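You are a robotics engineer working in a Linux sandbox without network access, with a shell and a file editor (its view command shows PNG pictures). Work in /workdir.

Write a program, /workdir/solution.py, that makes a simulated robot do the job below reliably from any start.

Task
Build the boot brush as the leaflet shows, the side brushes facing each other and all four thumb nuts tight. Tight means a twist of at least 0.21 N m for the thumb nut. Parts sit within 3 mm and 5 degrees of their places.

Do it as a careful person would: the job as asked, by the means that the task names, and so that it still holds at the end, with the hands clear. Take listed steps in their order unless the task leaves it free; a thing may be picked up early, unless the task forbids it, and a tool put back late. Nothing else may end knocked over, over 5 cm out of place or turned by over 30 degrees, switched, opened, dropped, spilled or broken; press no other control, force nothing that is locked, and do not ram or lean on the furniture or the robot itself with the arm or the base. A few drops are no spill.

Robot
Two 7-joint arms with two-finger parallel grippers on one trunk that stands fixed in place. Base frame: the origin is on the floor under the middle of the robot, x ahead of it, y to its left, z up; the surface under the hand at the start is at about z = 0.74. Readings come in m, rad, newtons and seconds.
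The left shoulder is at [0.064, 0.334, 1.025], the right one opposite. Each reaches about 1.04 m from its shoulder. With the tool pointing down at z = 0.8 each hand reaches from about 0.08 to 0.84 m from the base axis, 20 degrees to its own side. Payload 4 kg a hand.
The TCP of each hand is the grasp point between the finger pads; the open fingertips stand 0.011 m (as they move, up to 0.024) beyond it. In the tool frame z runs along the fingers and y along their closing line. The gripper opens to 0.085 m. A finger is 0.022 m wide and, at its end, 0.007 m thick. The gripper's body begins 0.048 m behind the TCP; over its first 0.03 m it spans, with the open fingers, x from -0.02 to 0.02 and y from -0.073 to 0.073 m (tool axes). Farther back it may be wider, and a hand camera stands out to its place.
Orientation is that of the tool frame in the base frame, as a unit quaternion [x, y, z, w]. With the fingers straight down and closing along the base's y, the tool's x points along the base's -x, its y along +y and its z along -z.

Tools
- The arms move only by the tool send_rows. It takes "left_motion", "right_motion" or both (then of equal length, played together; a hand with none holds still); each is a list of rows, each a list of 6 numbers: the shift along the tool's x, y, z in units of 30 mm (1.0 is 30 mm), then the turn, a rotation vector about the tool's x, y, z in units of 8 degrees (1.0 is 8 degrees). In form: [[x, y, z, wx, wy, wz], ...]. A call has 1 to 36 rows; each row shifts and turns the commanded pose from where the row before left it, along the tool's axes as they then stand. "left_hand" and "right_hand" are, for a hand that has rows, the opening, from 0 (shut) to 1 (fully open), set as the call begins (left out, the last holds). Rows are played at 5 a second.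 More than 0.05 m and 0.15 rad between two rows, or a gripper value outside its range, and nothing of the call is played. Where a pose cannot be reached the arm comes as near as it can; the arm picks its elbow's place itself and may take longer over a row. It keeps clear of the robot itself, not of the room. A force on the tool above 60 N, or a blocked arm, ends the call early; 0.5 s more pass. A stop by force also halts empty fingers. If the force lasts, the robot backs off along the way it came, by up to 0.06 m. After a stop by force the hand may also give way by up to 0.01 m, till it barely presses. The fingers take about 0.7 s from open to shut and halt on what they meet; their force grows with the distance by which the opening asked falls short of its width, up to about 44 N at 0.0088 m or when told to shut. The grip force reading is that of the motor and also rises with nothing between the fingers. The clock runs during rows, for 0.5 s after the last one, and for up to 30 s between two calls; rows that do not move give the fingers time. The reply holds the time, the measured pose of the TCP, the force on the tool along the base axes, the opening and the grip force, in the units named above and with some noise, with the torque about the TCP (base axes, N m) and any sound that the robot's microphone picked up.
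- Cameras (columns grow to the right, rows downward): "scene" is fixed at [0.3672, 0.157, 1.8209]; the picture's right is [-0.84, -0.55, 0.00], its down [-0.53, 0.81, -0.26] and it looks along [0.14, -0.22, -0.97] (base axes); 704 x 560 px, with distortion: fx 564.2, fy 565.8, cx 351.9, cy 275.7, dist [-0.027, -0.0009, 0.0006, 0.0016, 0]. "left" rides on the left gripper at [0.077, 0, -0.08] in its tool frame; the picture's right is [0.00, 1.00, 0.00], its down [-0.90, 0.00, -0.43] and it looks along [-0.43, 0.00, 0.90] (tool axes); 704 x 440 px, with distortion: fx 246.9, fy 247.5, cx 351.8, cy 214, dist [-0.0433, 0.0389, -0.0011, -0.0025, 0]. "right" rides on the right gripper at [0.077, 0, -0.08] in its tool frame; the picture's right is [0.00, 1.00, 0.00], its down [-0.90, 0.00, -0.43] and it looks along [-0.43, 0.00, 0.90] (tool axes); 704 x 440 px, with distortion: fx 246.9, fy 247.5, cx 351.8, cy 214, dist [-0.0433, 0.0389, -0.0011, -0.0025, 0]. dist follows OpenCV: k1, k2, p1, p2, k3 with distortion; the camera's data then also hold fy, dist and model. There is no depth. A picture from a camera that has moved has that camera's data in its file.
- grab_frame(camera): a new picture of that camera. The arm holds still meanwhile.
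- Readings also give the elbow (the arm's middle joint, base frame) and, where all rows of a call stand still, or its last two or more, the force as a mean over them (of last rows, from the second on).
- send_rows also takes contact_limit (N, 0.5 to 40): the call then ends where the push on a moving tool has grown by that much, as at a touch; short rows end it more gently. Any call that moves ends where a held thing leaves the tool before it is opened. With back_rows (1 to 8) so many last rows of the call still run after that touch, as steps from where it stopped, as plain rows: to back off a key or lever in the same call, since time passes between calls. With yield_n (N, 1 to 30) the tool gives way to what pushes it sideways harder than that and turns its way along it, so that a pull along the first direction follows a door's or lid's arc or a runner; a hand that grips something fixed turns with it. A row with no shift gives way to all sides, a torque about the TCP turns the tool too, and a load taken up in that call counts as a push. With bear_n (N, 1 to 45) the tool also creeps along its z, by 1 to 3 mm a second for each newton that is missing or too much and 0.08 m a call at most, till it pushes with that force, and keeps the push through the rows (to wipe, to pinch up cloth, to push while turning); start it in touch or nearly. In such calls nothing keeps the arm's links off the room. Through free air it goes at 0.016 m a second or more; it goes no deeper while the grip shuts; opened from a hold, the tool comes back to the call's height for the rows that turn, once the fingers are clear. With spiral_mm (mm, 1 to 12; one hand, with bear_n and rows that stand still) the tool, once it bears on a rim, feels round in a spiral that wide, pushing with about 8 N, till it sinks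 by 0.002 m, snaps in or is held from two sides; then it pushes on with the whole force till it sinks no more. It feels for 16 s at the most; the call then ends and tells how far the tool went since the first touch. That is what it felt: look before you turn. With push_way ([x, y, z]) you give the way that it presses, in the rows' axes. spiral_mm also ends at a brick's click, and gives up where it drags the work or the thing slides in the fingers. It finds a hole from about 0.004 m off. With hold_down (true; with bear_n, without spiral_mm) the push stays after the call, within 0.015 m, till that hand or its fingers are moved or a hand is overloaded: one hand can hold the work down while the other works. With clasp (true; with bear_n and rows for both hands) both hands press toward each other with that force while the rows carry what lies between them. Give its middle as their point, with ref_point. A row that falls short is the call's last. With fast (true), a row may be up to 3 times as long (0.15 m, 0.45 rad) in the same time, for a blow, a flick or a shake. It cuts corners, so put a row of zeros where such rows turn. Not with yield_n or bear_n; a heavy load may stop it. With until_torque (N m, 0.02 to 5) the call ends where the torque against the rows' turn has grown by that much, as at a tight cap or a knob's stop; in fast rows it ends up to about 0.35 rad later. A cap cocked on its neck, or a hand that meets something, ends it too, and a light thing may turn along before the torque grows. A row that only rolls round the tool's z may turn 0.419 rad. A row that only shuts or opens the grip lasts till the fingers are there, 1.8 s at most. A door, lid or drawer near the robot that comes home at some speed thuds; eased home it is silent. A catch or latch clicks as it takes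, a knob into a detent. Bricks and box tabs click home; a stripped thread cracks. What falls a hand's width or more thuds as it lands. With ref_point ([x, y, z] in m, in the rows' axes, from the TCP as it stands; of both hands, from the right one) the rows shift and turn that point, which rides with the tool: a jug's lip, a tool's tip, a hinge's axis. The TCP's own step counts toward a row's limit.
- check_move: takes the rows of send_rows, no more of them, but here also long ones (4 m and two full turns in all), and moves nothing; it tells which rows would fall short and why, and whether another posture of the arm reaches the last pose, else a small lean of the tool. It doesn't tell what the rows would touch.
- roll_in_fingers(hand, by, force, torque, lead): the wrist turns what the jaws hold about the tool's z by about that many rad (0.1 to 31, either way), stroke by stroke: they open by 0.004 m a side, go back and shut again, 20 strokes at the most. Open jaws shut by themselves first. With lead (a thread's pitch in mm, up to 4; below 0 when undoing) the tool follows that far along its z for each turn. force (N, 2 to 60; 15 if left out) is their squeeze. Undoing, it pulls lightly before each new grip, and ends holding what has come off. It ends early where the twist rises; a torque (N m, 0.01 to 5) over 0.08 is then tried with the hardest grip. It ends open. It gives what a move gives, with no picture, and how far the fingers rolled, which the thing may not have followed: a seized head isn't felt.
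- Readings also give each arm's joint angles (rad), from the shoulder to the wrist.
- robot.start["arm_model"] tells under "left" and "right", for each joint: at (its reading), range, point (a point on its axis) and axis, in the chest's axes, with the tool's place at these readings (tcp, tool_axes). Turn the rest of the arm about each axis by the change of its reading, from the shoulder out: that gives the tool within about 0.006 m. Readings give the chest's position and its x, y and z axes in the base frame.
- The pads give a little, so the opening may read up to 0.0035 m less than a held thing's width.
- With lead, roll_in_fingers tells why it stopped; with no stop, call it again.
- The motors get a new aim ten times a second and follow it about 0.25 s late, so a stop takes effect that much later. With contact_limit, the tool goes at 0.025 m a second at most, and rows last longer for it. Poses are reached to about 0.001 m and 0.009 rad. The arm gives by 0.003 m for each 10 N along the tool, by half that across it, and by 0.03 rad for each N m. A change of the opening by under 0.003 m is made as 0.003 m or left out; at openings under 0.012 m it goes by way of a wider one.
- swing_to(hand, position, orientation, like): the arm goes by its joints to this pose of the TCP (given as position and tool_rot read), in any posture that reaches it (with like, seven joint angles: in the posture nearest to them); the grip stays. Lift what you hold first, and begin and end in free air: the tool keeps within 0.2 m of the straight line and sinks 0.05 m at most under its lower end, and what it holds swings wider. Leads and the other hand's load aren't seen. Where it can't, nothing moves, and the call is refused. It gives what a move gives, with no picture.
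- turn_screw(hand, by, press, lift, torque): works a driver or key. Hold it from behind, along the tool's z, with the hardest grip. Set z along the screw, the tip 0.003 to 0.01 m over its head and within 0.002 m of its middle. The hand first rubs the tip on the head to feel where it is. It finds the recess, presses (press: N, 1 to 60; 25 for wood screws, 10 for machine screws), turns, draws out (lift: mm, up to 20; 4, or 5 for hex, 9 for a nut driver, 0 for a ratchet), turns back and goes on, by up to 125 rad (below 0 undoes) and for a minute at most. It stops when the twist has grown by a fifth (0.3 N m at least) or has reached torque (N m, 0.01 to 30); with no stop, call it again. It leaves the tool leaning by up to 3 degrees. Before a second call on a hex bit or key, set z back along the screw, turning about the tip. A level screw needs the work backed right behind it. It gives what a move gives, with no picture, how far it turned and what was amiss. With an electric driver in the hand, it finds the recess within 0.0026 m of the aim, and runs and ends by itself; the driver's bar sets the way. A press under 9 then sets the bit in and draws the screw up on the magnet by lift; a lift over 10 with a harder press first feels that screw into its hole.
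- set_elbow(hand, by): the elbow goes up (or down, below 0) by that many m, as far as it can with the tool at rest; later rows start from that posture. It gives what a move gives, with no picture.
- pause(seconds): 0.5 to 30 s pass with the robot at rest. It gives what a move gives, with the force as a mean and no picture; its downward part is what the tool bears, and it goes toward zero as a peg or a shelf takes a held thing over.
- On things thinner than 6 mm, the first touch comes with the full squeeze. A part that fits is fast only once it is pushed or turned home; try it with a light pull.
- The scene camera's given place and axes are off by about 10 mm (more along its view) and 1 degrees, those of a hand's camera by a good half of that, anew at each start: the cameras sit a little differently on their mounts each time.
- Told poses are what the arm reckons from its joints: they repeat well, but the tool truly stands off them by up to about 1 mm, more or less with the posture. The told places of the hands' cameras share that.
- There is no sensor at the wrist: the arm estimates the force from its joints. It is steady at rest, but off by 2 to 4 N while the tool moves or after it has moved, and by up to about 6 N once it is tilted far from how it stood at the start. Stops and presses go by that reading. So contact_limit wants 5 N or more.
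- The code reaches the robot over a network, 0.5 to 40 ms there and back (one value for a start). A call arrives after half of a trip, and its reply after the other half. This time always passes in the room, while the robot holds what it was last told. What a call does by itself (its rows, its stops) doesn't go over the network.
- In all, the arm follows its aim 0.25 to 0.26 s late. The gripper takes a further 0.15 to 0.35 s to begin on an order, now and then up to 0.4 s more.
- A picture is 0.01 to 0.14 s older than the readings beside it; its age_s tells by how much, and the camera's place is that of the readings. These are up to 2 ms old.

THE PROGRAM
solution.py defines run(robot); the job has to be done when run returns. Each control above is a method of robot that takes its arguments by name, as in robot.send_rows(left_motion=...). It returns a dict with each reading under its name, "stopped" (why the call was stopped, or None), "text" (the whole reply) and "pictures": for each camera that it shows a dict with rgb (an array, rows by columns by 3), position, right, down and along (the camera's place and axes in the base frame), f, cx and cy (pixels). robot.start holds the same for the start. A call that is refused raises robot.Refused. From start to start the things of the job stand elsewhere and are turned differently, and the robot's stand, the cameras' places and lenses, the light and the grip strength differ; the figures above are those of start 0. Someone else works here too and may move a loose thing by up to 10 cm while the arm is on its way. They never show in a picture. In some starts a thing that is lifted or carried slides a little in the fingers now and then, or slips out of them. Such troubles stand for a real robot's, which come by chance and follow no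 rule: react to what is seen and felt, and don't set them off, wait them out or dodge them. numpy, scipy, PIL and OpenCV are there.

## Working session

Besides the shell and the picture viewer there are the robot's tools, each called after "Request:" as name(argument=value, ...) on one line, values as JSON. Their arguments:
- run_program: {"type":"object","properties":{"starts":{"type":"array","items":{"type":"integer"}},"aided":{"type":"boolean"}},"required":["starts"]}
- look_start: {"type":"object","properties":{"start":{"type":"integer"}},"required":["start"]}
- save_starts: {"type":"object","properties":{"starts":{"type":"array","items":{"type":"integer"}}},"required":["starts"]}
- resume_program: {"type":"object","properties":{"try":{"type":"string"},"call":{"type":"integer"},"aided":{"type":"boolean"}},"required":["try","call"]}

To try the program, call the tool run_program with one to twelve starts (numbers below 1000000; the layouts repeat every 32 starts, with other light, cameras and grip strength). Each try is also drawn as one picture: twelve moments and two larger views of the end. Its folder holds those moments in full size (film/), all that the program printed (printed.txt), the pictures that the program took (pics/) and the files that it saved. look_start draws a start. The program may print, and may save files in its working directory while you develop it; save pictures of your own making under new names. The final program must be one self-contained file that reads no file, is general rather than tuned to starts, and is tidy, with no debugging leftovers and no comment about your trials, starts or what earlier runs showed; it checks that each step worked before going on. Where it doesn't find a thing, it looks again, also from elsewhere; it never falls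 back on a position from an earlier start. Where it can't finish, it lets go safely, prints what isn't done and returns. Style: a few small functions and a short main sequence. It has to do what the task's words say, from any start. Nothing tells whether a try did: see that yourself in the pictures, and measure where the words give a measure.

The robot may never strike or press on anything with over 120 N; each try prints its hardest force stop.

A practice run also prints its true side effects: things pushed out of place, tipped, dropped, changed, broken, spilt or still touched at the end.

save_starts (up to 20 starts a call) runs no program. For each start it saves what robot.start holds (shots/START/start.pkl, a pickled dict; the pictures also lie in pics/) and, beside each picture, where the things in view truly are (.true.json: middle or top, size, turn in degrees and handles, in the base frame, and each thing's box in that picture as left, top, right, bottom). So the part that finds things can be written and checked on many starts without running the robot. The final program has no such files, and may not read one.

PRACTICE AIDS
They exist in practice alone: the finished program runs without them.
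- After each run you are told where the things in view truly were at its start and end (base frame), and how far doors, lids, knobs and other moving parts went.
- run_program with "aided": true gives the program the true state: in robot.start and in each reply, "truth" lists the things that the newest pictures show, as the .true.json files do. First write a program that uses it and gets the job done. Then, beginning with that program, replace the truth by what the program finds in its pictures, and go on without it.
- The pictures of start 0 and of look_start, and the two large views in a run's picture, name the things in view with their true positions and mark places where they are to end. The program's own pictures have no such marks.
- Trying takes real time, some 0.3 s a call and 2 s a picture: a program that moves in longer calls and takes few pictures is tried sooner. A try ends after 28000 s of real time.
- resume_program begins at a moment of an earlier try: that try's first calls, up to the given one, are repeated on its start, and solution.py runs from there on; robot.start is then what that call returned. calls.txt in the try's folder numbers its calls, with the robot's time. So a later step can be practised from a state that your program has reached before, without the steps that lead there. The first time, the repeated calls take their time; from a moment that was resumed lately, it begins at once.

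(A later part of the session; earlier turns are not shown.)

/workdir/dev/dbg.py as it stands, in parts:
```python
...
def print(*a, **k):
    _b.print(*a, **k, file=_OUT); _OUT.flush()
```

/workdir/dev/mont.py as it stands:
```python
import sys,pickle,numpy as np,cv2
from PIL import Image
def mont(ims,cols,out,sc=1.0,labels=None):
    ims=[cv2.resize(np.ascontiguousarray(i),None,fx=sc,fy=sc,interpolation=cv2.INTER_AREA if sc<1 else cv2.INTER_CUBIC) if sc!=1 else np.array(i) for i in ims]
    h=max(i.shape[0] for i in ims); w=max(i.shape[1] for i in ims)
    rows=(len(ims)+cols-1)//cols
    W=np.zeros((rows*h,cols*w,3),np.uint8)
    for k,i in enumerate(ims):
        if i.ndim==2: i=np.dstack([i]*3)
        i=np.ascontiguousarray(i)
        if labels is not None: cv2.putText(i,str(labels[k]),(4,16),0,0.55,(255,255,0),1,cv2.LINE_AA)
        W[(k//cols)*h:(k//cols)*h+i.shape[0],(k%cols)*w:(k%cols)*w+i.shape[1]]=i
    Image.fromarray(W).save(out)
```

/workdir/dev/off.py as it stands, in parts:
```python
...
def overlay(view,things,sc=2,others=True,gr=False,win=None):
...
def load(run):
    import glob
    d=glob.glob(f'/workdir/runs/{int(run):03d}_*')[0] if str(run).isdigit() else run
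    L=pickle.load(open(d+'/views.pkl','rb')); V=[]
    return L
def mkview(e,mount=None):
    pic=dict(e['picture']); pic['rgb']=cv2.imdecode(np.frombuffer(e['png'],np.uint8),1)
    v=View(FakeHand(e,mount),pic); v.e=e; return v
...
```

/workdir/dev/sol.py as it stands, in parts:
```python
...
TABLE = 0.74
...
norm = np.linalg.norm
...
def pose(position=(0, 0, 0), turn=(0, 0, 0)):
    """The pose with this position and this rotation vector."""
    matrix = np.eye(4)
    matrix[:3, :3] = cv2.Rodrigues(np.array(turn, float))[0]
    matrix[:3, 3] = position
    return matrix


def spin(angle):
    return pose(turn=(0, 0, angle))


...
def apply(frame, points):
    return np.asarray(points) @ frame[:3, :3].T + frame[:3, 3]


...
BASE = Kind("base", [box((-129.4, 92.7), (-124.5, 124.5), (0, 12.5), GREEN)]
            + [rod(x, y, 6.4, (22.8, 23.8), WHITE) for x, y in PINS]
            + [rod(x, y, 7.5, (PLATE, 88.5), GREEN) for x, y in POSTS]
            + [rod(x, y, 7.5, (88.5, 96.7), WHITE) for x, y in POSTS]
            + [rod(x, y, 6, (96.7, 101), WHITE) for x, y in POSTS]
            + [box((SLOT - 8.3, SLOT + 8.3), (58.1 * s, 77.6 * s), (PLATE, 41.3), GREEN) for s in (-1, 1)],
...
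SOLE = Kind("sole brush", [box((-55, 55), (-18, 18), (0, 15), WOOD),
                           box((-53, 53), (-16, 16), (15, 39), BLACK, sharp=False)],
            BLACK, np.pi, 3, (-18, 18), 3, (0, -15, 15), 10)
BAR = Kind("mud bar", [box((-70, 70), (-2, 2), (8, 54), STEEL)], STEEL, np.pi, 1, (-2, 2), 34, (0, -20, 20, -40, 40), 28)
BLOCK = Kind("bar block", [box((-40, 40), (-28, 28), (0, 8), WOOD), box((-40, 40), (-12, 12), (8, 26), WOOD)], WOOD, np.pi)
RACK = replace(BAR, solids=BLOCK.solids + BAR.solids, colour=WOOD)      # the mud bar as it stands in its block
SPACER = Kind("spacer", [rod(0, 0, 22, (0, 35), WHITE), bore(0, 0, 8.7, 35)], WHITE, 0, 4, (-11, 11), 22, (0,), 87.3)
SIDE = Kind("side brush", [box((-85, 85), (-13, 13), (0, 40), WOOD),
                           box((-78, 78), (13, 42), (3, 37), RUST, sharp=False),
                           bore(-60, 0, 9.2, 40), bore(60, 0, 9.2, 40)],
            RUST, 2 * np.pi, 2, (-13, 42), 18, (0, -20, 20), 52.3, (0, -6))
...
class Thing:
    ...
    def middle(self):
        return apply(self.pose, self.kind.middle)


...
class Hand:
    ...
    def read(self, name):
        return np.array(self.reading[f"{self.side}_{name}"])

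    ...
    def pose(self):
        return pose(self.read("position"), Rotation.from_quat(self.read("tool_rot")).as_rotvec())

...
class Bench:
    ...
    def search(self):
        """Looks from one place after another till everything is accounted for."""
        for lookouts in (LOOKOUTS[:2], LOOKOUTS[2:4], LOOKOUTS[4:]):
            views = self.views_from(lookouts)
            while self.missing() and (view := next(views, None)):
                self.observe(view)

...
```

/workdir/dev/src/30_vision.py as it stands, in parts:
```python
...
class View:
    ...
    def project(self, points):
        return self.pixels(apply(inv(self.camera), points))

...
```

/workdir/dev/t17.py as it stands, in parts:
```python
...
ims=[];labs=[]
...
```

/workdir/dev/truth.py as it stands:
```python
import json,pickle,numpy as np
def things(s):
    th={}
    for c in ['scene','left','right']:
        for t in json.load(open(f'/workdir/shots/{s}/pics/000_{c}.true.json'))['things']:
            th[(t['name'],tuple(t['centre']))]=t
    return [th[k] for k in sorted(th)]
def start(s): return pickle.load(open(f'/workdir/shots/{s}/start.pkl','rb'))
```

```bash
cd /workdir/runs; for s in 200 202; do grep -A40 "foreign" 021_start$s/log.txt | cut -c1-200 | grep -v "^      " | head -42;  done; cat 021_start209/log.txt | cut -c1-200
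```

```text
    #36 t97 l 27 {'left_hand': 1.0} p[631.4 -38.3 879.4] w85.1 F[-2.5 -1.1 -1. ]    
    #37 t102 l 4 {'contact_limit': 10} p[630.3 -37.8 772.5] w85.1 F[-2.5  0.9  1.1]    
    #38 t104 l 5 {'left_hand': 0.0} p[630.5 -38.4 773.3] w69.9 F[-0.2  0.7  2.2]    
    #39 t107 l 21  p[578.  -25.8 778.5] w8.0 F[-2.  -0.2 -0.2] STOP row 13 (left hand): the held thing left the tool
    #40 t108 l 2  p[578.2 -25.9 778.5] w8.0 F[-8.9  3.2  2.2]    
    #41 t112 l 5 {'left_hand': 1.0} p[578.2 -25.9 778.3] w85.1 F[-2.4 -1.   0.5]    
    #42 t113 l 6  p[581.7 -26.1 938.5] w85.1 F[-2.  -1.6  0. ]    
    #44 t116 l 5 {'left_hand': 1.0} p[609.5 -31.3 880.5] w85.1 F[-1.2  0.2 -0.3]    
    #45 t121 l 4 {'contact_limit': 10} p[609.9 -32.  773.1] w85.1 F[-1.6 -1.7  0.2]    
    #46 t123 l 5 {'left_hand': 0.0} p[609.6 -32.  773.2] w69.9 F[-0.6 -1.2  1. ]    
    #47 t126 l 17  p[570.4 -11.4 773.2] w59.6 F[-1.6  0.3 -2.9] STOP row 12 (left hand): the held thing left the tool
    #48 t127 l 2  p[562.  -14.8 778.3] w8.0 F[-21.3   5.   11.2]    
    #49 t130 l 5 {'left_hand': 1.0} p[561.8 -14.8 778.4] w85.1 F[-1.2  0.  -1.7]    
    #50 t132 l 6  p[571.5 -12.9 933.6] w85.1 F[-0.6 -1.8 -1.1]    
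    #51 t133 l 4  p[561.9 -15.2 938. ] w85.1 F[-1.2  0.   0.1]    
    #53 t139 l 18  p[ 421.9  470.5 1052.6] w85.1 F[-0.6  1.1 -0.2]    
    #54 t143 r 19 {'right_hand': 1.0} p[593.8  48.5 881.6] w85.1 F[-0.8  2.3  1.9]    
    #55 t148 r 4 {'contact_limit': 10} p[593.1  48.1 773. ] w85.1 F[-0.8  2.5  1.6]    
    #56 t150 r 5 {'right_hand': 0.0} p[593.3  48.  773. ] w69.9 F[-0.8  2.3  1.4]    
    #57 t153 r 13  p[564.8  57.3 772.8] w69.9 F[18.6 -4.8  1.4]    
    #58 t154 r 2  p[564.8  57.3 772.8] w69.9 F[13.4 -4.8  1.3]    
    #59 t156 r 5 {'right_hand': 1.0} p[564.9  57.3 772.9] w85.1 F[0.2 1.5 1.2]    
    #60 t158 r 6  p[556.4  63.6 933.4] w85.1 F[-0.3  1.5  1.2]    
    #61 t160 r 4  p[565.2  57.4 932.7] w85.1 F[-0.3  3.5 -0.7]    
    #63 t165 r 19  p[ 418.6 -469.6 1049.4] w85.1 F[-0.2  0.9 -0.2]    
    #64 t169 l 18 {'left_hand': 1.0} p[569.3 -20.  880.1] w85.1 F[-0.4 -0.4  0.4]    
    #65 t174 l 4 {'contact_limit': 10} p[566.4 -20.1 773.3] w85.1 F[-1.7 -1.4 -1.2]    
    #66 t176 l 5 {'left_hand': 0.0} p[567.1 -20.1 773.6] w69.9 F[ 1.3 -2.6 -1.2]    
    #67 t178 l 7  p[559.2 -11.8 775.7] w69.9 F[16.9 -7.4 -0.3]    
    #68 t179 l 2  p[559.2 -11.8 775.8] w69.9 F[ 9.9 -3.4 -0.1]    
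    #69 t182 l 5 {'left_hand': 1.0} p[559.3 -11.8 775.9] w85.1 F[-1.7 -2.2 -0.3]    
    #70 t183 l 6  p[553.6 -14.2 933.7] w85.1 F[-2.3 -1.1 -0.9]    
    #71 t184 l 2  p[559.2 -11.6 935.2] w85.1 F[-1.9 -1.5 -0.3]    
    #73 t190 l 18  p[ 420.6  470.3 1050.1] w85.1 F[-1.3 -1.  -0.4]    
    #74 t194 r 19 {'right_hand': 1.0} p[558.4  55.7 881.6] w85.1 F[-0.9 -0.5  0.1]    
    #75 t199 r 4 {'contact_limit': 10} p[560.2  55.  772.6] w85.1 F[-0.9  1.3 -1.1]    
    #76 t201 r 5 {'right_hand': 0.0} p[559.6  54.8 772.9] w69.9 F[-4.4  2.9  0.2]    
    #77 t202 r 5  p[557.8  53.5 773.6] w69.9 F[18.   6.5  1.3]    
    #78 t203 r 2  p[557.8  53.5 773.7] w69.9 F[10.9  4.2  1.3]    
    #79 t206 r 5 {'right_hand': 1.0} p[557.9  53.5 773.7] w85.1 F[0.2 1.9 2.2]    
    #36 t92 l 17 {'left_hand': 1.0} p[666.7 136.3 880.9] w85.2 F[ 0.7 -0.5 -0.6]    
    #37 t97 l 4 {'contact_limit': 10} p[666.7 135.3 773.1] w85.2 F[ 1.2 -0.4 -0.5]    
    #38 t99 l 5 {'left_hand': 0.0} p[666.7 136.7 773.4] w70.1 F[-0.3  4.   2.3]    
    #39 t101 l 11  p[638.9 145.5 773.1] w59.3 F[1.  1.3 1.8] STOP row 9 (left hand): the held thing left the tool
    #40 t102 l 2  p[643.2 143.  778. ] w0.0 F[-1.3  0.3  6.2]    
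    #41 t105 l 5 {'left_hand': 1.0} p[643.2 143.4 778.2] w85.2 F[ 0.5  0.2 -0.9]    
    #42 t107 l 6  p[642.8 144.1 933.6] w85.2 F[ 0.2  0.2 -0.2]    
    #43 t108 l 2  p[643.6 143.3 937.9] w85.2 F[-0.1  0.4 -1.2]    
Not done: the base did not come nearer.
    #45 t113 l 15  p[ 417.7  468.9 1049.6] w85.2 F[ 1.3 -0.4 -1.1]    
END sim 112.6 real 165.48599076271057
    #1 t6 r 27  p[ 419.8 -470.1 1050. ] w85.1 F[-0.4  0.2 -0.6]    
    #2 t12 l 27 {'left_hand': 1.0} p[ 500.7  300.4 1028.5] w85.1 F[ 0.  -1.7  0.4]    
    #4 t14 l 9 {'left_hand': 1.0} p[ 699.3  298.8 1029.9] w85.1 F[0.3 1.2 0.5]    
    #6 t18 l 13  p[ 420.   469.5 1048.8] w85.1 F[ 1.1 -0.2  0.6]    
    #7 t20 r 9 {'right_hand': 1.0} p[ 500.8 -300.2 1029.5] w85.1 F[-1.3  0.1  0.3]    
    #9 t22 r 9 {'right_hand': 1.0} p[ 700.3 -300.  1031.1] w85.1 F[-0.9  0.9 -1. ]    
    #11 t30 r 28  p[ 572.7 -126.   939.4] w85.1 F[ 0.   0.6 -1. ]    
    #13 t32 r 7  p[603.6  -5.6 909.6] w85.1 F[-1.5 -0.1 -0.3]    
    #15 t36 r 15  p[603.7  -6.2 909.9] w85.1 F[-1.3  0.1  0.6]    
    #17 t39 r 15  p[604.2  -5.8 909.5] w85.1 F[-0.3  0.9 -0.5]    
    #19 t43 r 15  p[602.   -5.5 909.5] w85.1 F[-0.7  0.5  1.2]    
    #21 t45 r 7  p[ 574.1 -126.3  940.5] w85.1 F[-0.7  0.2 -0.1]    
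  calibrate SETBACK the right camera could not be calibrated
  survey SETBACK the right camera could not be calibrated
Not done: the right camera could not be calibrated.
    #23 t56 r 15  p[ 420.4 -469.6 1049.3] w85.1 F[-0.3  1.1 -1.5]    
END sim 56.0 real 77.9215579032898
```

```bash
cd /workdir/dev; cat >> off.py <<'EOF'
def true_of(e,kind):
    n={'spacer':'post spacer','base':'boot brush base'}.get(kind.name,kind.name)
    return [t for t in e['truth'] if t['name']==n]
def true_thing(e,kind,near):
    t=min(true_of(e,kind),key=lambda t:norm(np.array(t['centre'])-near)); k=BAR if kind is RACK else kind
    f=spin(np.radians(t['yaw']+{BASE:90,SIDE:-90,BLOCK:90}.get(k,0))); f[:3,3]=np.array(t['centre'])-apply(f,k.middle); return Thing(kind,f),t
EOF
cat > t29.py <<'EOF'
from off import *
L=load('/workdir/runs/021_start203'); ims=[]
for k in (22,23,24,25):
    v=mkview(L[k]); t,_=true_thing(L[k],SOLE,v.tool[:3,3]); t.pose[2,3]=TABLE
    ims.append(overlay(v,[t],sc=2,win=(v.project(t.middle[None])[0],(300,220))))
L=load('/workdir/runs/021_start204')
for k in (18,19,24,28,21):
    v=mkview(L[k]); t,_=true_thing(L[k],SOLE,v.tool[:3,3]); t.pose[2,3]+=.0005
    ims.append(overlay(v,[t],sc=2,win=(v.project(t.middle[None])[0],(300,220))))
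mont(ims,3,'/tmp/a.png')
EOF
python3 t29.py
```

```text
(no output)
```

View /tmp/a.png

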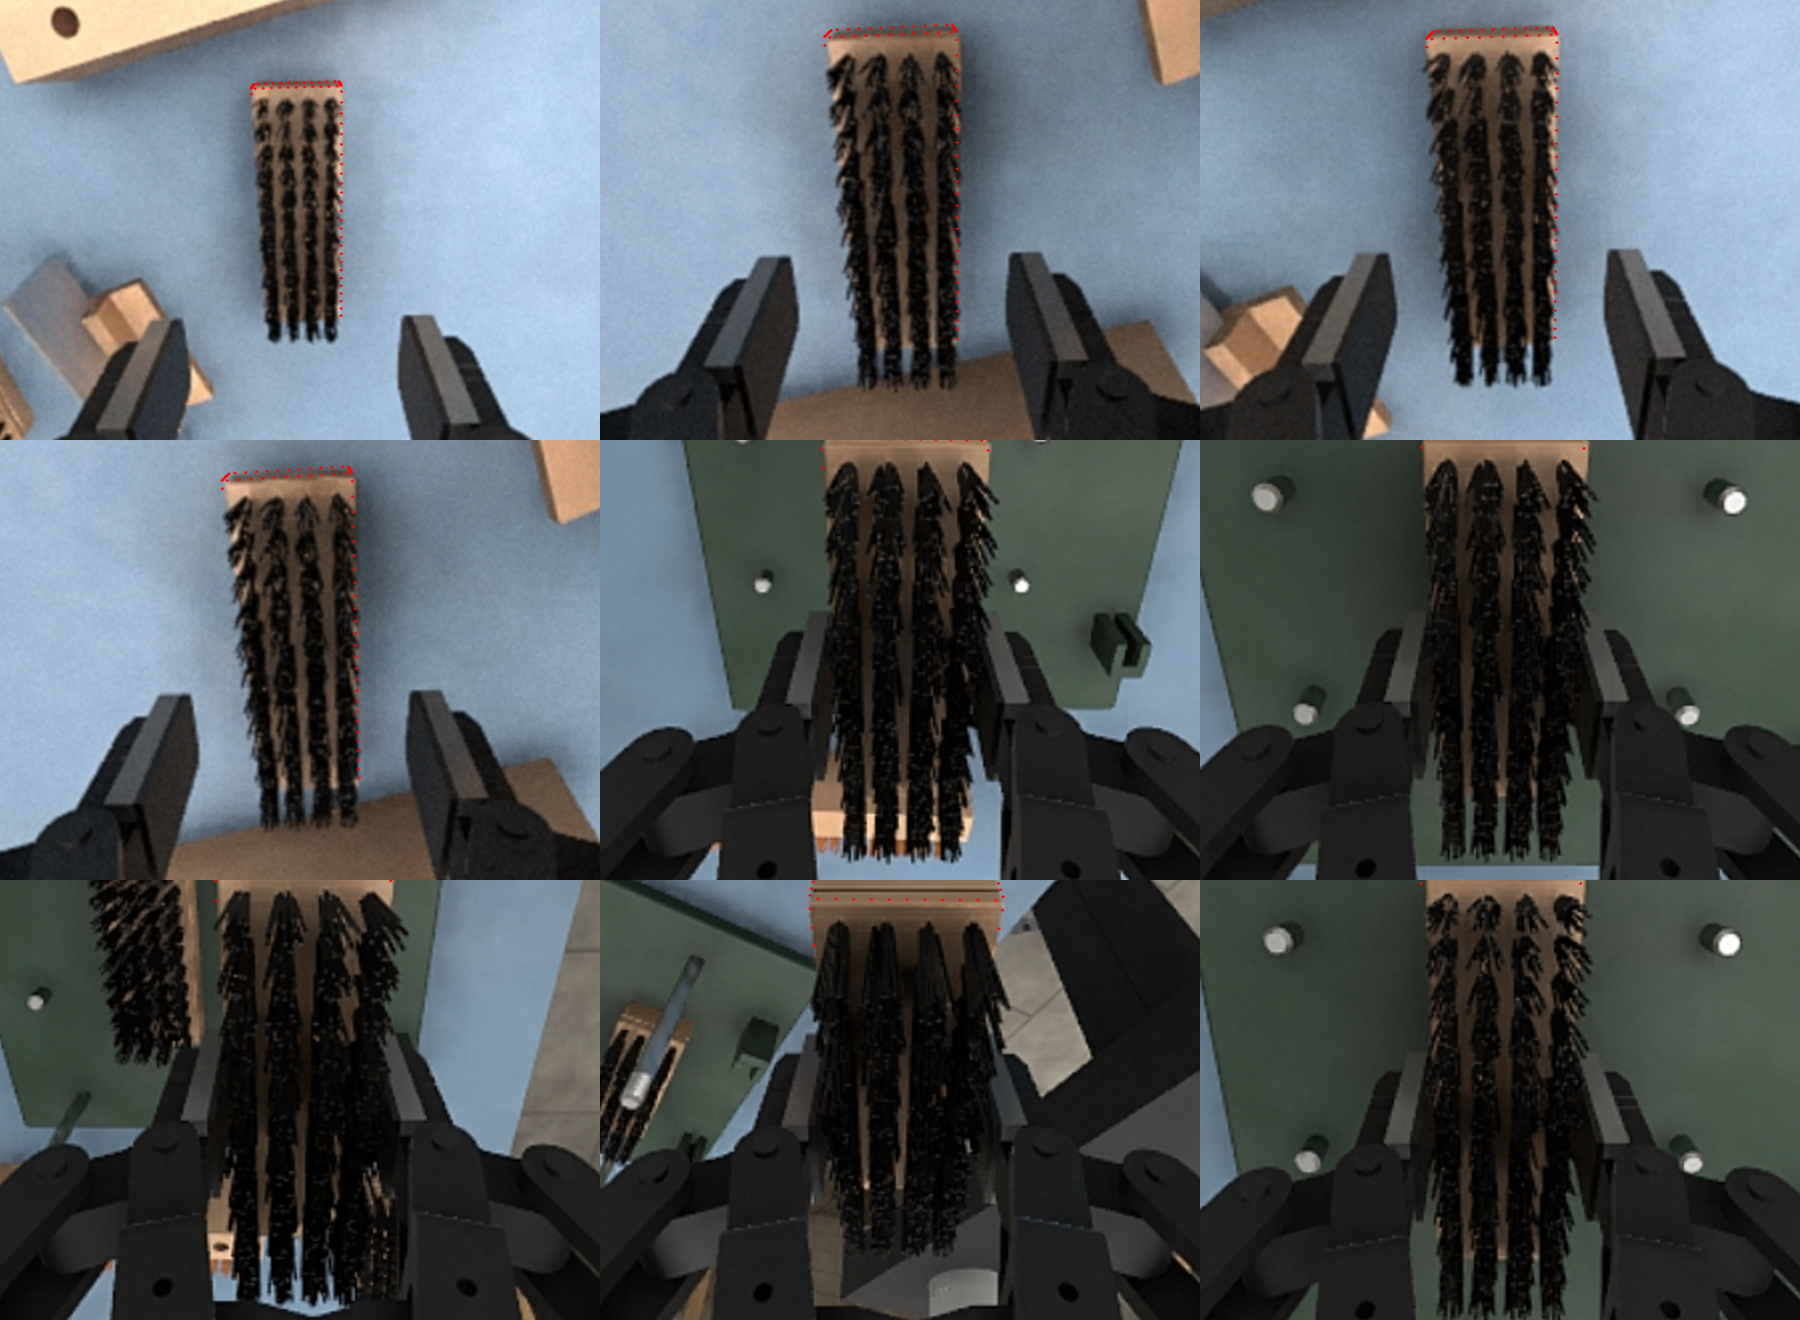

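```bash
cd /workdir/runs; python3 - <<'EOF'
import re,glob,numpy as np
for f in sorted(glob.glob('021_*/log.txt')):
    n=0;m=0
    for l in open(f):
        if 'check_load [' in l:
            v=[np.array(x.split(),float) for x in re.findall(r'\[([-\d\. ]+)\]',l)]
            n+=1
            tilt=re.search(r'tilt (\d+)',l)
            if len(v)<3 or np.abs(v[2]).max()>1.8 or np.abs(v[0]).max()>2 or int(tilt.group(1))>2: print(f[9:12],l.strip()[11:170]); m+=1
    print(f[9:12],'checks',n,'odd',m)
EOF
grep -h -B3 "left the tool" 021_start20[148]/log.txt | grep -v "^Setback\|SETBACK" | cut -c1-160
```

```text
200 checks 0 odd 0
201 [v21 cpu0.0] sole brush slid(tool axes) [ 0.36 -0.07 -1.37] [ 0.02  0.19 -0.03] edges 0.61 true-est [ 0.33 -3.24 -0.79] yaw -89.0 tilt 0
201 [v22 cpu0.0] sole brush slid(tool axes) [ 0.54  0.06 -1.17] [ 0.   -1.08 -0.09] edges 0.67 true-est [-0.02 -2.11 -2.84] yaw -89.0 tilt 0
201 checks 4 odd 2
202 checks 0 odd 0
203 [v18 cpu0.0] sole brush slid(tool axes) [ 0.2  -0.11  0.  ] [ 0.02  0.56 -0.03] edges 0.64 true-est [-0.09 -3.   -3.32] yaw 90.0 tilt 0
203 [v19 cpu0.0] sole brush slid(tool axes) [ 0.22 -0.08 -0.66] [ 0.01 -0.38  0.02] edges 0.58 true-est [ 0.1  -1.84 -3.47] yaw 90.0 tilt 1
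203 [v20 cpu0.0] sole brush slid(tool axes) [ 0.05  0.25 -0.65] [-0.05 -0.44  0.44] edges 0.64 true-est [-0.02 -2.17 -4.73] yaw 90.0 tilt 1
203 [v21 cpu0.0] sole brush slid(tool axes) [-0.13 -0.12  0.53] [ 0.02  0.54 -0.18] edges 0.53 true-est [ 0.24 -2.02 -3.4 ] yaw 91.0 tilt 1
203 [v31 cpu0.0] sole brush slid(tool axes) [0.11 0.01 0.02] [-0.01 -0.43  0.06] edges 0.89 true-est [-0.5   0.45  0.89] yaw 90.0 tilt 3
203 [v34 cpu0.0] sole brush slid(tool axes) [ 0.75 -0.17  1.19] [ 0.01 -0.06 -0.06] edges 0.56 true-est [ 2.91 -1.2   1.29] yaw -21.0 tilt 1
203 checks 11 odd 6
204 [v18 cpu0.0] sole brush slid(tool axes) [ 0.29  0.13 -0.73] [-0.01 -2.88  0.11] edges 0.61 true-est [ 0.71 -0.72 -6.96] yaw -91.0 tilt 0
204 [v19 cpu0.0] sole brush slid(tool axes) [ 0.78  0.12 -0.23] [ 0.01 -2.75 -0.2 ] edges 0.81 true-est [ 0.56 -0.12 -6.92] yaw -90.0 tilt 2
204 [v20 cpu0.0] sole brush slid(tool axes) [0.98 0.14 0.68] [-0.01 -1.19  0.07] edges 0.5 true-est [ 0.52  0.12 -6.77] yaw -91.0 tilt 1
204 [v21 cpu0.0] sole brush slid(tool axes) [-0.48 -0.03  2.51] [ 0.01  1.21 -0.01] edges 0.86 true-est [ 0.87 -1.07 -2.41] yaw -90.0 tilt 1
204 [v36 cpu0.0] mud bar slid(tool axes) [ 0.81 -0.21  0.48] [-0.16 -0.58 -0.06] edges 0.77 true-est [ 0.06 -0.31 -2.58] yaw -90.0 tilt 2
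204 [v53 cpu0.0] spacer slid(tool axes) [-0.12  0.09  0.32] [-0.05 -0.02  0.01] edges 0.81 true-est [1.37 0.23 2.02] yaw -8.0 tilt 0
204 [v124 cpu0.0] thumb nut slid(tool axes) [1.05 0.11 0.27] [ 0.   -0.01  0.01] edges 0.48 true-est [-1.09  1.53  0.73] yaw 29.0 tilt 180
204 [v125 cpu0.0] thumb nut slid(tool axes) [-2.13 -0.1   4.01] [0.   1.65 0.  ] edges 0.73 true-est [-0.19  0.57  4.49] yaw 30.0 tilt 180
204 checks 32 odd 8
205 [v26 cpu0.0] sole brush slid(tool axes) [ 0.34 -0.03  0.43] [ 0.01 -1.13  0.01] edges 0.95 true-est [-0.45 -1.84  1.55] yaw -84.0 tilt 3
205 [v34 cpu0.0] sole brush slid(tool axes) [0.47 0.02 0.52] [-0.   -1.67  0.05] edges 0.97 true-est [ 0.36 -1.74  1.13] yaw -84.0 tilt 4
205 checks 7 odd 2
206 [v25 cpu0.0] sole brush slid(tool axes) [-0.37  0.3   1.79] [-0.02  4.43  0.21] edges 0.97 true-est [ 1.83 -0.03  3.21] yaw -20.0 tilt 0
206 [v28 cpu0.0] sole brush slid(tool axes) [-0.35 -0.12 -1.25] [ 0.01 -1.29 -0.02] edges 0.47 true-est [-0.18 -2.44 -1.07] yaw -83.0 tilt 0
206 [v29 cpu0.0] sole brush slid(tool axes) [ 0.29  0.03 -1.73] [ 0.   -1.56 -0.01] edges 0.5 true-est [-0.36 -2.8  -3.21] yaw -83.0 tilt 1
206 [v36 cpu0.0] mud bar slid(tool axes) [ 0.95 -0.06  1.88] [-0.02 -1.19 -0.36] edges 0.46 true-est [ 0.05 -1.09  2.3 ] yaw -83.0 tilt 0
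206 [v37 cpu0.0] mud bar slid(tool axes) [0.19 0.08 1.96] [-0.05 -1.65  0.09] edges 0.63 true-est [ 0.2  -0.83  4.06] yaw -83.0 tilt 1
206 checks 27 odd 5
207 [v29 cpu0.0] sole brush slid(tool axes) [-0.27 -0.    0.94] [ 0.01  0.68 -0.03] edges 0.86 true-est [0.04 0.24 2.15] yaw -17.0 tilt 2
207 checks 24 odd 1
208 [v34 cpu0.0] sole brush slid(tool axes) [-0.16  0.06  0.72] [-0.    0.44 -0.03] edges 0.92 true-est [1.43 0.32 2.54] yaw -178.0 tilt 3
208 checks 7 odd 1
209 checks 0 odd 0
210 [v19 cpu0.0] sole brush slid(tool axes) [ 1.36 -0.24 -0.28] [ 0.02 -3.92 -0.02] edges 0.97 true-est [-1.39 -0.01 -1.35] yaw -88.0 tilt 6
210 checks 5 odd 1
211 [v18 cpu0.0] sole brush slid(tool axes) [-0.14  0.23  0.89] [-0.01  0.7   0.19] edges 0.86 true-est [ 0.25 -1.86  1.07] yaw -90.0 tilt 0
211 [v19 cpu0.0] sole brush slid(tool axes) [-0.04  0.07  0.12] [ 0.02  0.21 -0.02] edges 0.97 true-est [ 0.5  -2.02  1.58] yaw -90.0 tilt 1
211 [v23 cpu0.0] sole brush slid(tool axes) [-0.29  0.02  0.75] [-0.    0.38  0.01] edges 1.0 true-est [-0.17 -2.16  2.62] yaw -90.0 tilt 2
211 [v32 cpu0.0] mud bar slid(tool axes) [ 0.29 -0.25 -0.13] [-0.28 -0.67 -0.28] edges 0.5 true-est [-0.22 -0.29 -5.91] yaw -90.0 tilt 0
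211 [v33 cpu0.0] mud bar slid(tool axes) [ 0.08 -0.   -0.13] [-0.35 -0.91 -0.03] edges 0.65 true-est [ 0.36 -1.24 -6.23] yaw -91.0 tilt 1
211 [v34 cpu0.0] mud bar slid(tool axes) [-1.12 -0.03  0.05] [-0.16  0.39 -0.04] edges 0.65 true-est [ 0.31 -1.62 -5.57] yaw -90.0 tilt 1
211 [v35 cpu0.0] mud bar slid(tool axes) [-0.66 -0.08  0.08] [-0.13  0.57  0.09] edges 0.69 true-est [ 0.37 -2.13 -3.46] yaw -90.0 tilt 1
211 [v64 cpu0.0] spacer slid(tool axes) [-0.52  0.07  0.57] [ 0.01  0.05 -0.01] edges 0.8 true-est [ 0.65 -2.14  2.24] yaw -157.0 tilt 1
211 [v73 cpu0.0] spacer slid(tool axes) [-1.97  0.26  1.96] [ 0.11  1.19 -0.  ] edges 0.71 true-est [0.68 0.49 2.03] yaw -87.0 tilt 0
211 [v74 cpu0.0] spacer slid(tool axes) [-0.59  0.09  0.41] [ 0.13  0.46 -0.01] edges 0.75 true-est [0.86 0.97 2.71] yaw -87.0 tilt 1
211 [v123 cpu0.0] spacer slid(tool axes) [-0.74  0.05  0.83] [0.12 0.26 0.16] edges 0.89 true-est [ 0.62 -1.54  2.52] yaw -120.0 tilt 0
211 checks 29 odd 11
    #81 t158 l 2  p[648.4 422.1 816.9] w52.0 F[ 2.2 -1.3  0.3]    
    #82 t161 l 3 {'contact_limit': 10} p[648.  420.3 766.6] w52.0 F[ 0.8 -1.2  1.8]    
    #83 t163 l 5 {'left_hand': 0.0} p[648.  421.3 766.9] w36.0 F[-0.2 -1.   1.7]    
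    #84 t168 l 25  p[678.9  -0.2 881.9] w25.2 F[ 0.2 -1.7  0.4] STOP row 25 (left hand): the held thing left the tool
--
    #281 t509 r 2  p[ 484.3 -247.9  818.7] w46.4 F[-0.7  0.8  0.7]    
    #282 t512 r 3 {'contact_limit': 10} p[ 484.1 -247.8  768.4] w46.4 F[-0.3 -0.8  0.6]    
    #283 t514 r 5 {'right_hand': 0.0} p[ 484.1 -247.8  768.6] w28.9 F[-0.6 -0.6  0.6]    
    #284 t516 r 12  p[482.6 -97.3 893.1] w0.0 F[ 0.9 -0.9 -0.9] STOP row 8 (right hand): the held thing left the tool
--
    #110 t203 l 2  p[661.8 221.4 849.4] w20.0 F[ 0.2 -2.9  0.4]    
    #111 t206 l 3 {'contact_limit': 10} p[661.9 220.7 798.9] w20.0 F[ 1.  -1.2  1.7]    
    #112 t208 l 5 {'left_hand': 0.0} p[661.7 220.8 798.9] w4.1 F[-0.4 -0.7  0.7]    
    #113 t210 l 14  p[592.2  14.  906.5] w0.0 F[ 1.6 -2.4 -0.7] STOP row 10 (left hand): the held thing left the tool
```

```bash
cd /workdir/dev; grep -A12 "^Setback.*left the tool" ../runs/021_start20[148]/log.txt | grep -E "observe|choose" | cut -c1-220; cat > t30.py <<'EOF'
from off import *
ims=[]
for s in (201,204,208):
    L=load(f'/workdir/runs/021_start{s}')
    import re
    txt=open(f'/workdir/runs/021_start{s}/log.txt').read(); k=int(re.search(r'observe \[v(\d+)',txt[txt.index('left the tool'):]).group(1))
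    for j in (k,k+1): ims.append(mkview(L[j]).rgb.astype(np.uint8))
    print(s,k,[t for t in L[k]['truth'] if t.get('tilt',0)>7])
mont(ims,2,'/tmp/a.png')
EOF
python3 t30.py
```

```text
../runs/021_start201/log.txt-  observe [v29 cpu0.3] sure 2 of 11
../runs/021_start201/log.txt-  observe [v30 cpu0.1] sure 1 of 11
../runs/021_start201/log.txt-  observe [v31 cpu0.3] sure 3 of 11
../runs/021_start201/log.txt-  observe [v32 cpu0.1] sure 5 of 11
../runs/021_start204/log.txt-  observe [v85 cpu0.0] sure 2 of 5 NEW thumb nut [ 465.51 -185.48  740.  ] h-11.85 s0.00
../runs/021_start204/log.txt-  choose_plan [v85 cpu0.3] right thumb nut at [ 531.27 -362.46  740.  ] h-17.24 s0.00 lean 0 off [-0.   0.  28.4] seating True goal [480.4   -2.32 828.7 ] h-120.25 s0.00 cost 0.00
../runs/021_start204/log.txt-  observe [v86 cpu0.1] sure 3 of 5 MOVED thumb nut [ 3.65 -6.1   0.  ] [ 0.    0.   13.16]
../runs/021_start204/log.txt-  observe [v87 cpu0.1] sure 3 of 5
../runs/021_start204/log.txt-  observe [v88 cpu0.1] sure 3 of 5
../runs/021_start208/log.txt-  observe [v37 cpu0.2] sure 4 of 11 MOVED side brush [-8.19  0.15  0.02] [ 0.   -0.    0.01]
../runs/021_start208/log.txt-  observe [v38 cpu0.1] sure 2 of 11
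../runs/021_start208/log.txt-  observe [v39 cpu0.1] sure 2 of 11
../runs/021_start208/log.txt-  observe [v40 cpu0.1] sure 4 of 11
201 29 []
204 85 [{'name': 'thumb nut', 'centre': [0.464, -0.188, 0.748], 'size': [0.03, 0.03, 0.017], 'yaw': -12.0, 'tilt': 180, 'foot_top_z': [0.74, 0.757]}]
208 37 [{'name': 'mud bar', 'centre': [0.682, 0.048, 0.756], 'size': [0.14, 0.004, 0.046], 'yaw': -27.0, 'tilt': 90, 'foot_top_z': [0.754, 0.758]}]
```

View /tmp/a.png

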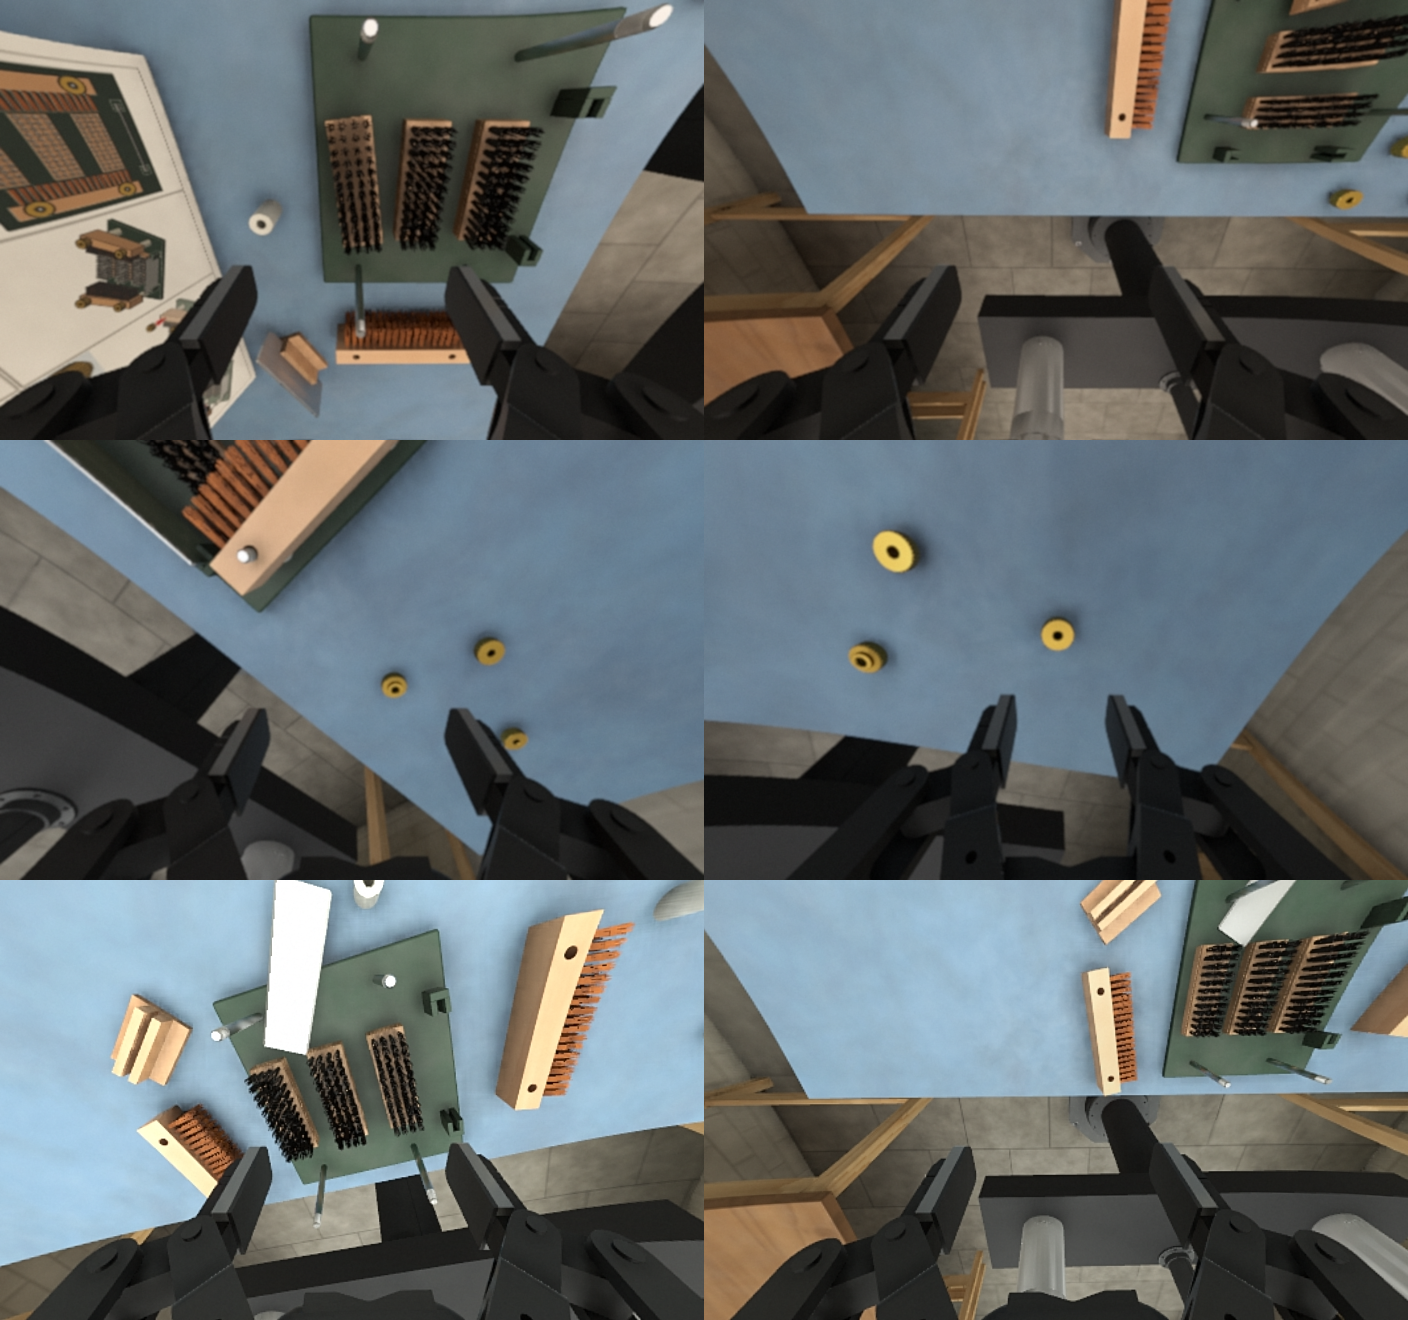

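```bash
cd /workdir/runs; for s in 201 205 208 211; do grep -B3 -A8 "^Setback: the sole brush is not" 021_start$s/log.txt | grep -E "choose|observe" | cut -c1-200; done; echo; grep -A30 "== mud bar" 021_start205/log.txt | cut -c1-190 | tail -n +7;  echo; grep -A34 "== mud bar" 021_start206/log.txt | cut -c1-190 | tail -n +7; echo; tail -22 021_start210/log.txt | cut -c1-200
```

```text
  observe [v17 cpu0.1] sure 1 of 14
  observe [v18 cpu0.1] sure 2 of 14
  choose_plan [v18 cpu0.2] left sole brush at [449.35 203.85 740.  ] h-48.08 s0.00 lean 0 off [-0.    0.   26.78] seating True goal [617.03   0.14 753.7 ] h90.04 s0.00 cost 0.01
  observe [v19 cpu0.1] sure 2 of 14
  observe [v21 cpu0.1] sure 1 of 14 MOVED sole brush [-5.92  0.35  0.  ] [ 0.    0.   -0.73]
  observe [v22 cpu0.2] sure 4 of 14 MOVED sole brush [ 5.93 -0.34  0.  ] [0.   0.   0.72]
  choose_plan [v22 cpu0.3] left sole brush at [549.49 413.72 740.  ] h16.59 s0.00 lean 0 off [-0.    0.   26.78] seating True goal [598.4   31.93 753.7 ] h95.80 s0.00 cost 0.01
  observe [v23 cpu0.1] sure 3 of 14
  observe [v17 cpu0.2] sure 1 of 14 GONE sole brush [696.34 348.95 740.  ] h127.08 s0.00 NEW sole brush [751.31 390.85 740.  ] h-50.51 s0.00
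  observe [v18 cpu0.2] sure 3 of 14 MOVED sole brush [ 0.43 29.17  0.  ] [0.   0.   1.41]
  choose_plan [v18 cpu0.1] left sole brush at [492.09 354.93 740.  ] h32.78 s0.00 lean 0 off [ 0.   -0.   26.78] seating True goal [558.77  38.89 753.7 ] h1.24 s0.00 cost 0.03
  observe [v19 cpu0.1] sure 3 of 14 MOVED side brush [-6.32  0.17  0.02] [-0.    0.02 -0.2 ]
  observe [v24 cpu0.2] sure 4 of 12 GONE sole brush [750.79 238.04 740.  ] h21.19 s0.00 NEW sole brush [729.83 190.14 740.  ] h109.06 s0.00 MOVED side brush [ 0.51  5.49 -0.84] [ 6.    0.01 -0.21]
  observe [v25 cpu0.1] sure 4 of 12
  choose_plan [v25 cpu0.1] left sole brush at [729.3 190.1 740. ] h111.87 s0.00 lean 0 off [-0.    0.   26.78] seating True goal [629.09 101.75 753.7 ] h90.29 s0.00 cost 0.17
  observe [v26 cpu0.1] sure 2 of 12

  approach [v36 cpu0.7] left mud bar at [691.3  282.95 740.  ] h119.84 s0.00 lean 15 off [ 4.72  0.   61.21] seating True goal [711.62  43.78 745.7 ] h95.82 s0.00 cost 0.19 true-est [-0.3  -
    #131 t244 l 2  p[689.4 287.1 851.5] w20.5 F[0.3 1.3 0.8]    
    #132 t247 l 3 {'contact_limit': 10} p[688.3 286.7 800.9] w20.5 F[0.1 1.  1.7]    
    #133 t249 l 5 {'left_hand': 0.0} p[688.3 286.9 800.9] w3.9 F[0.7 1.  1.8]    
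    #134 t252 l 12  p[710.2  48.4 910. ] w3.9 F[-1.   0.8 -2. ]    
  check_load [v37 cpu0.0] mud bar slid(tool axes) [-0.05 -0.41 -0.35] [ 0.25 -0.03 -0.53] edges 0.67 true-est [-0.24 -1.71 -0.14] yaw -84.0 tilt 1
  aim [v37 cpu0.2] seat moved [-0.06 -0.03  0.35] [-0.06  0.04  0.12] edges 0.85
    #136 t253 l 3  p[710.2  48.7 844.1] w3.9 F[ 0.8  0.3 -0.9]    
  check_load SETBACK the mud bar does not sit in the fingers as it should
  aim SETBACK the mud bar does not sit in the fingers as it should
Setback: the mud bar does not sit in the fingers as it should.
== recover
  recover SETBACK still holding
  fit_part SETBACK still holding
Not done: still holding.
    #138 t258 l 19  p[ 421.4  471.5 1050. ] w3.9 F[ 0.1  1.2 -1.5]    
END sim 258.0 real 348.072829246521

  approach [v35 cpu0.8] left mud bar at [662.62 319.46 740.  ] h91.77 s0.00 lean 0 off [-0.    0.   59.23] seating True goal [473.13 -63.84 745.7 ] h97.14 s0.00 cost 0.03 true-est [ 0.38 -0.
    #109 t226 l 2  p[662.6 319.3 849.9] w20.3 F[-0.7  0.   0. ]    
    #110 t229 l 3 {'contact_limit': 10} p[662.5 320.4 798.8] w20.3 F[-0.9  0.3  0.9]    
    #111 t231 l 5 {'left_hand': 0.0} p[662.6 320.5 798.7] w3.9 F[-0.2  0.2  1. ]    
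    #112 t235 l 17  p[473.  -64.6 906.8] w3.9 F[ 0.9 -0.7 -1. ]    
  check_load [v36 cpu0.0] mud bar slid(tool axes) [ 0.95 -0.06  1.88] [-0.02 -1.19 -0.36] edges 0.46 true-est [ 0.05 -1.09  2.3 ] yaw -83.0 tilt 0
  aim [v36 cpu0.2] seat moved [0.53 0.08 0.12] [ 0.07  0.03 -0.15] edges 0.81
    #114 t236 l 3  p[472.8 -61.8 845. ] w3.9 F[-0.4  0.4 -2.3]    
  check_load [v37 cpu0.0] mud bar slid(tool axes) [0.19 0.08 1.96] [-0.05 -1.65  0.09] edges 0.63 true-est [ 0.2  -0.83  4.06] yaw -83.0 tilt 1
  aim [v37 cpu0.2] seat moved [ 0.16 -0.04  0.22] [-0.   -0.   -0.02] edges 0.86
    #116 t237 l 2  p[473.2 -62.5 842.8] w3.9 F[-0.9  1.3 -1.5]    
    #117 t238 l 2  p[473.  -61.1 838. ] w3.9 F[ 0.   0.5 -0.7]    
    #118 t240 l 11 {'contact_limit': 22} p[472.9 -59.2 820.7] w3.9 F[-1.3  3.3  2.3] STOP row 9 (left hand): contact
  press_home [v37 cpu0.0] above 11.6
    #119 t258 l 5 {'bear_n': 12, 'spiral_mm': 3} p[474.7 -58.3 817.1] w3.9 F[-9.5  0.2  8.9]    
    #120 t260 l 6 {'contact_limit': 22} p[475.  -59.9 811. ] w3.9 F[-1.9  1.9 -0.8] STOP row 6 (left hand): contact
    #121 t262 l 5 {'left_hand': 0.141} p[475.6 -59.7 811.4] w12.1 F[ 0.2  1.1 -0.3]    
    #122 t263 l 3  p[475.8 -59.6 882.4] w12.1 F[-0.6  0.1  0.6]    
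== spacer [ -66.9 -100.    13.7]
  choose_plan [v37 cpu0.3] left spacer at [ 387.42 -177.21  740.  ] h-5.47 s0.00 lean 0 off [-0.    0.   46.97] seating True goal [ 531.9  -156.85  753.7 ] h111.99 s0.00 cost 0.15
    #123 t266 l 8 {'left_hand': 0.447} p[ 386.8 -177.7  880.2] w37.8 F[0.1 0.3 0.5]    
  observe [v38 cpu0.0] sure 1 of 11
    #125 t267 l 3 {'left_hand': 0.447} p[ 387.3 -176.7  837. ] w37.8 F[-0.1  0.5  0.6]    
  observe [v39 cpu0.0] sure 1 of 11
    #127 t268 l 2 {'left_hand': 0.447} p[ 387.1 -178.2  836.8] w37.8 F[ 0.3  0.3 -0.1]    
  observe [v40 cpu0.0] sure 1 of 11
  approach [v40 cpu0.8] left spacer at [ 387.09 -177.51  740.  ] h-2.75 s0.00 lean 0 off [-0.    0.   46.97] seating True goal [ 531.9  -156.85  753.7 ] h111.99 s0.00 cost 0.15 true-est [-0.
    #129 t269 l 2  p[ 387.9 -177.1  836.8] w37.8 F[0.  0.  0.1]    
    #130 t272 l 3 {'contact_limit': 10} p[ 387.2 -177.7  787.4] w37.8 F[-0.9 -0.3  0. ]    

  choose_plan [v23 cpu0.1] left sole brush at [524.71 278.29 740.  ] h90.14 s0.00 lean 0 off [-0.    0.   26.78] seating True goal [623.66 -64.37 753.7 ] h92.68 s0.00 cost 0.19
    #68 t139 l 13 {'left_hand': 0.612} p[524.  278.5 880.7] w52.4 F[-0.5  0.   0.6]    
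  observe [v24 cpu0.1] sure 2 of 12
    #70 t140 l 3 {'left_hand': 0.612} p[525.1 278.1 816.9] w52.4 F[0.8 0.  0.4]    
  observe [v25 cpu0.0] sure 1 of 12
  approach [v25 cpu0.5] left sole brush at [525.4  278.32 740.  ] h90.47 s0.00 lean 0 off [-0.    0.   26.78] seating True goal [623.66 -64.37 753.7 ] h92.68 s0.00 cost 0.19 true-est [-0.4  -0.32 -0.5
    #72 t142 l 2  p[525.  279.1 816.9] w52.4 F[0.7 0.2 0.1]    
    #73 t144 l 3 {'contact_limit': 10} p[525.8 277.9 766.2] w52.4 F[1.1 0.4 0.4]    
    #74 t146 l 5 {'left_hand': 0.0} p[525.7 277.9 766.2] w36.1 F[1.1 0.4 0.4]    
    #75 t150 l 15  p[622.7 -64.1 883.8] w36.1 F[-0.1 -0.5 -0.2]    
  check_load [v26 cpu0.0] sole brush slid(tool axes) [-1.05  0.04  0.99] [ 0.    0.94 -0.1 ] edges 0.92 true-est [ 0.35 -0.79  1.47] yaw -87.0 tilt 1
  aim [v26 cpu0.2] seat moved [0.53 0.13 0.43] [-0.1   0.07  0.1 ] edges 0.94
    #77 t151 l 4  p[624.1 -65.2 812.4] w36.3 F[-1.9  1.8 14.3]    
    #78 t152 l 2  p[624.3 -65.3 812. ] w36.3 F[-7.   5.3 28.9]    
Setback: the left arm fell short of its goal.
== recover
  recover SETBACK still holding
  fit_part SETBACK still holding
Not done: still holding.
    #79 t157 l 21  p[ 415.4  466.6 1034.6] w36.3 F[ 0.5  0.4 -1. ]    
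    #80 t158 l 2  p[ 420.3  470.6 1049.6] w36.3 F[-0.2 -0.4 -0.5]    
END sim 157.8 real 254.33433032035828
```

```bash
cd /workdir/dev; grep -A32 "== sole brush \[ *0" ../runs/021_start210/log.txt | cut -c1-190 | tail -n +10; cat > t29.py <<'EOF'
from off import *
ims=[]
for s,k,kind in ((205,37,BAR),(205,38,BAR),(206,37,BAR),(211,33,BAR),(211,74,SPACER),(210,19,SOLE)):
    L=load(f'/workdir/runs/021_start{s}')
    v=mkview(L[k]); t,_=true_thing(L[k],kind,v.tool[:3,3])
    ims.append(overlay(v,[t],sc=2,win=((352,230),(300,400))))
mont(ims,3,'/tmp/a.png')
EOF
python3 t29.py
```

```text
    #42 t99 l 5 {'left_hand': 0.0} p[429.1 242.5 766.6] w36.1 F[-0.5 -0.2  0.8]    
    #43 t102 l 17  p[562.5 -65.4 883.7] w36.1 F[0.9 0.  0.4]    
  check_load [v18 cpu0.0] sole brush slid(tool axes) [ 1.37 -0.45 -0.77] [ 0.06 -5.25 -0.13] edges 0.67 true-est [ 0.01 -0.91 -0.22] yaw -87.0 tilt 0
  aim [v18 cpu0.2] seat moved [-0.09  0.43 -0.05] [-0.04  0.04  0.04] edges 0.89
    #45 t104 l 6  p[560.6 -65.8 798.4] w36.1 F[ 0.3 -0.5 -0.5]    
  check_load [v19 cpu0.0] sole brush slid(tool axes) [ 1.36 -0.24 -0.28] [ 0.02 -3.92 -0.02] edges 0.97 true-est [-1.39 -0.01 -1.35] yaw -88.0 tilt 6
  aim [v19 cpu0.2] seat moved [-0.08  0.17  0.23] [ 0.   -0.    0.04] edges 0.8
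    #47 t106 l 2  p[561.6 -64.3 797.2] w36.1 F[ 1.4 -1.4  2.8]    
    #48 t106 l 2  p[561.6 -65.1 793.4] w36.1 F[ 1.8 -1.4  6.2]    
    #49 t108 l 8 {'contact_limit': 22} p[561.1 -66.4 779.8] w36.1 F[ 0.1  1.6 21. ]    
  press_home [v19 cpu0.0] above 0.5
    #50 t111 l 5 {'left_hand': 0.518} p[561.  -66.4 779.7] w43.9 F[ 1.3 -0.3  1.8]    
    #51 t112 l 4  p[559.7 -65.3 867.9] w43.9 F[0.  0.9 0. ]    
== sole brush [-62.    0.   13.7]
  choose_plan [v19 cpu0.1] left sole brush at [608.95 314.22 740.  ] h114.73 s0.00 lean 0 off [-0.    0.   26.78] seating True goal [499.49 -69.76 753.7 ] h92.74 s0.00 cost 0.17
    #52 t116 l 14 {'left_hand': 0.612} p[608.3 315.6 879.5] w52.0 F[ 0.4 -0.4  0.6]    
  observe [v20 cpu0.1] sure 2 of 13
    #54 t117 l 3 {'left_hand': 0.612} p[605.  313.9 817.3] w52.0 F[ 0.3 -0.9 -0.2]    
  observe [v21 cpu0.1] sure 2 of 13
  approach [v21 cpu0.6] left sole brush at [605.31 315.19 740.  ] h117.81 s0.00 lean 0 off [-0.    0.   26.78] seating True goal [499.49 -69.76 753.7 ] h92.74 s0.00 cost 0.17 true-est [ 0.69
    #56 t118 l 2  p[605.4 314.8 817.3] w52.0 F[ 0.5 -0.4  0.6]    
    #57 t121 l 3 {'contact_limit': 10} p[605.9 315.  766.2] w52.0 F[-0.4 -0.6  1.2]    
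    #58 t123 l 5 {'left_hand': 0.0} p[605.9 315.  766.4] w36.1 F[-0.3 -0.4  1.3]    
    #59 t127 l 17  p[499.8 -70.5 883.3] w36.1 F[ 0.1 -0.8 -0.6]    
```

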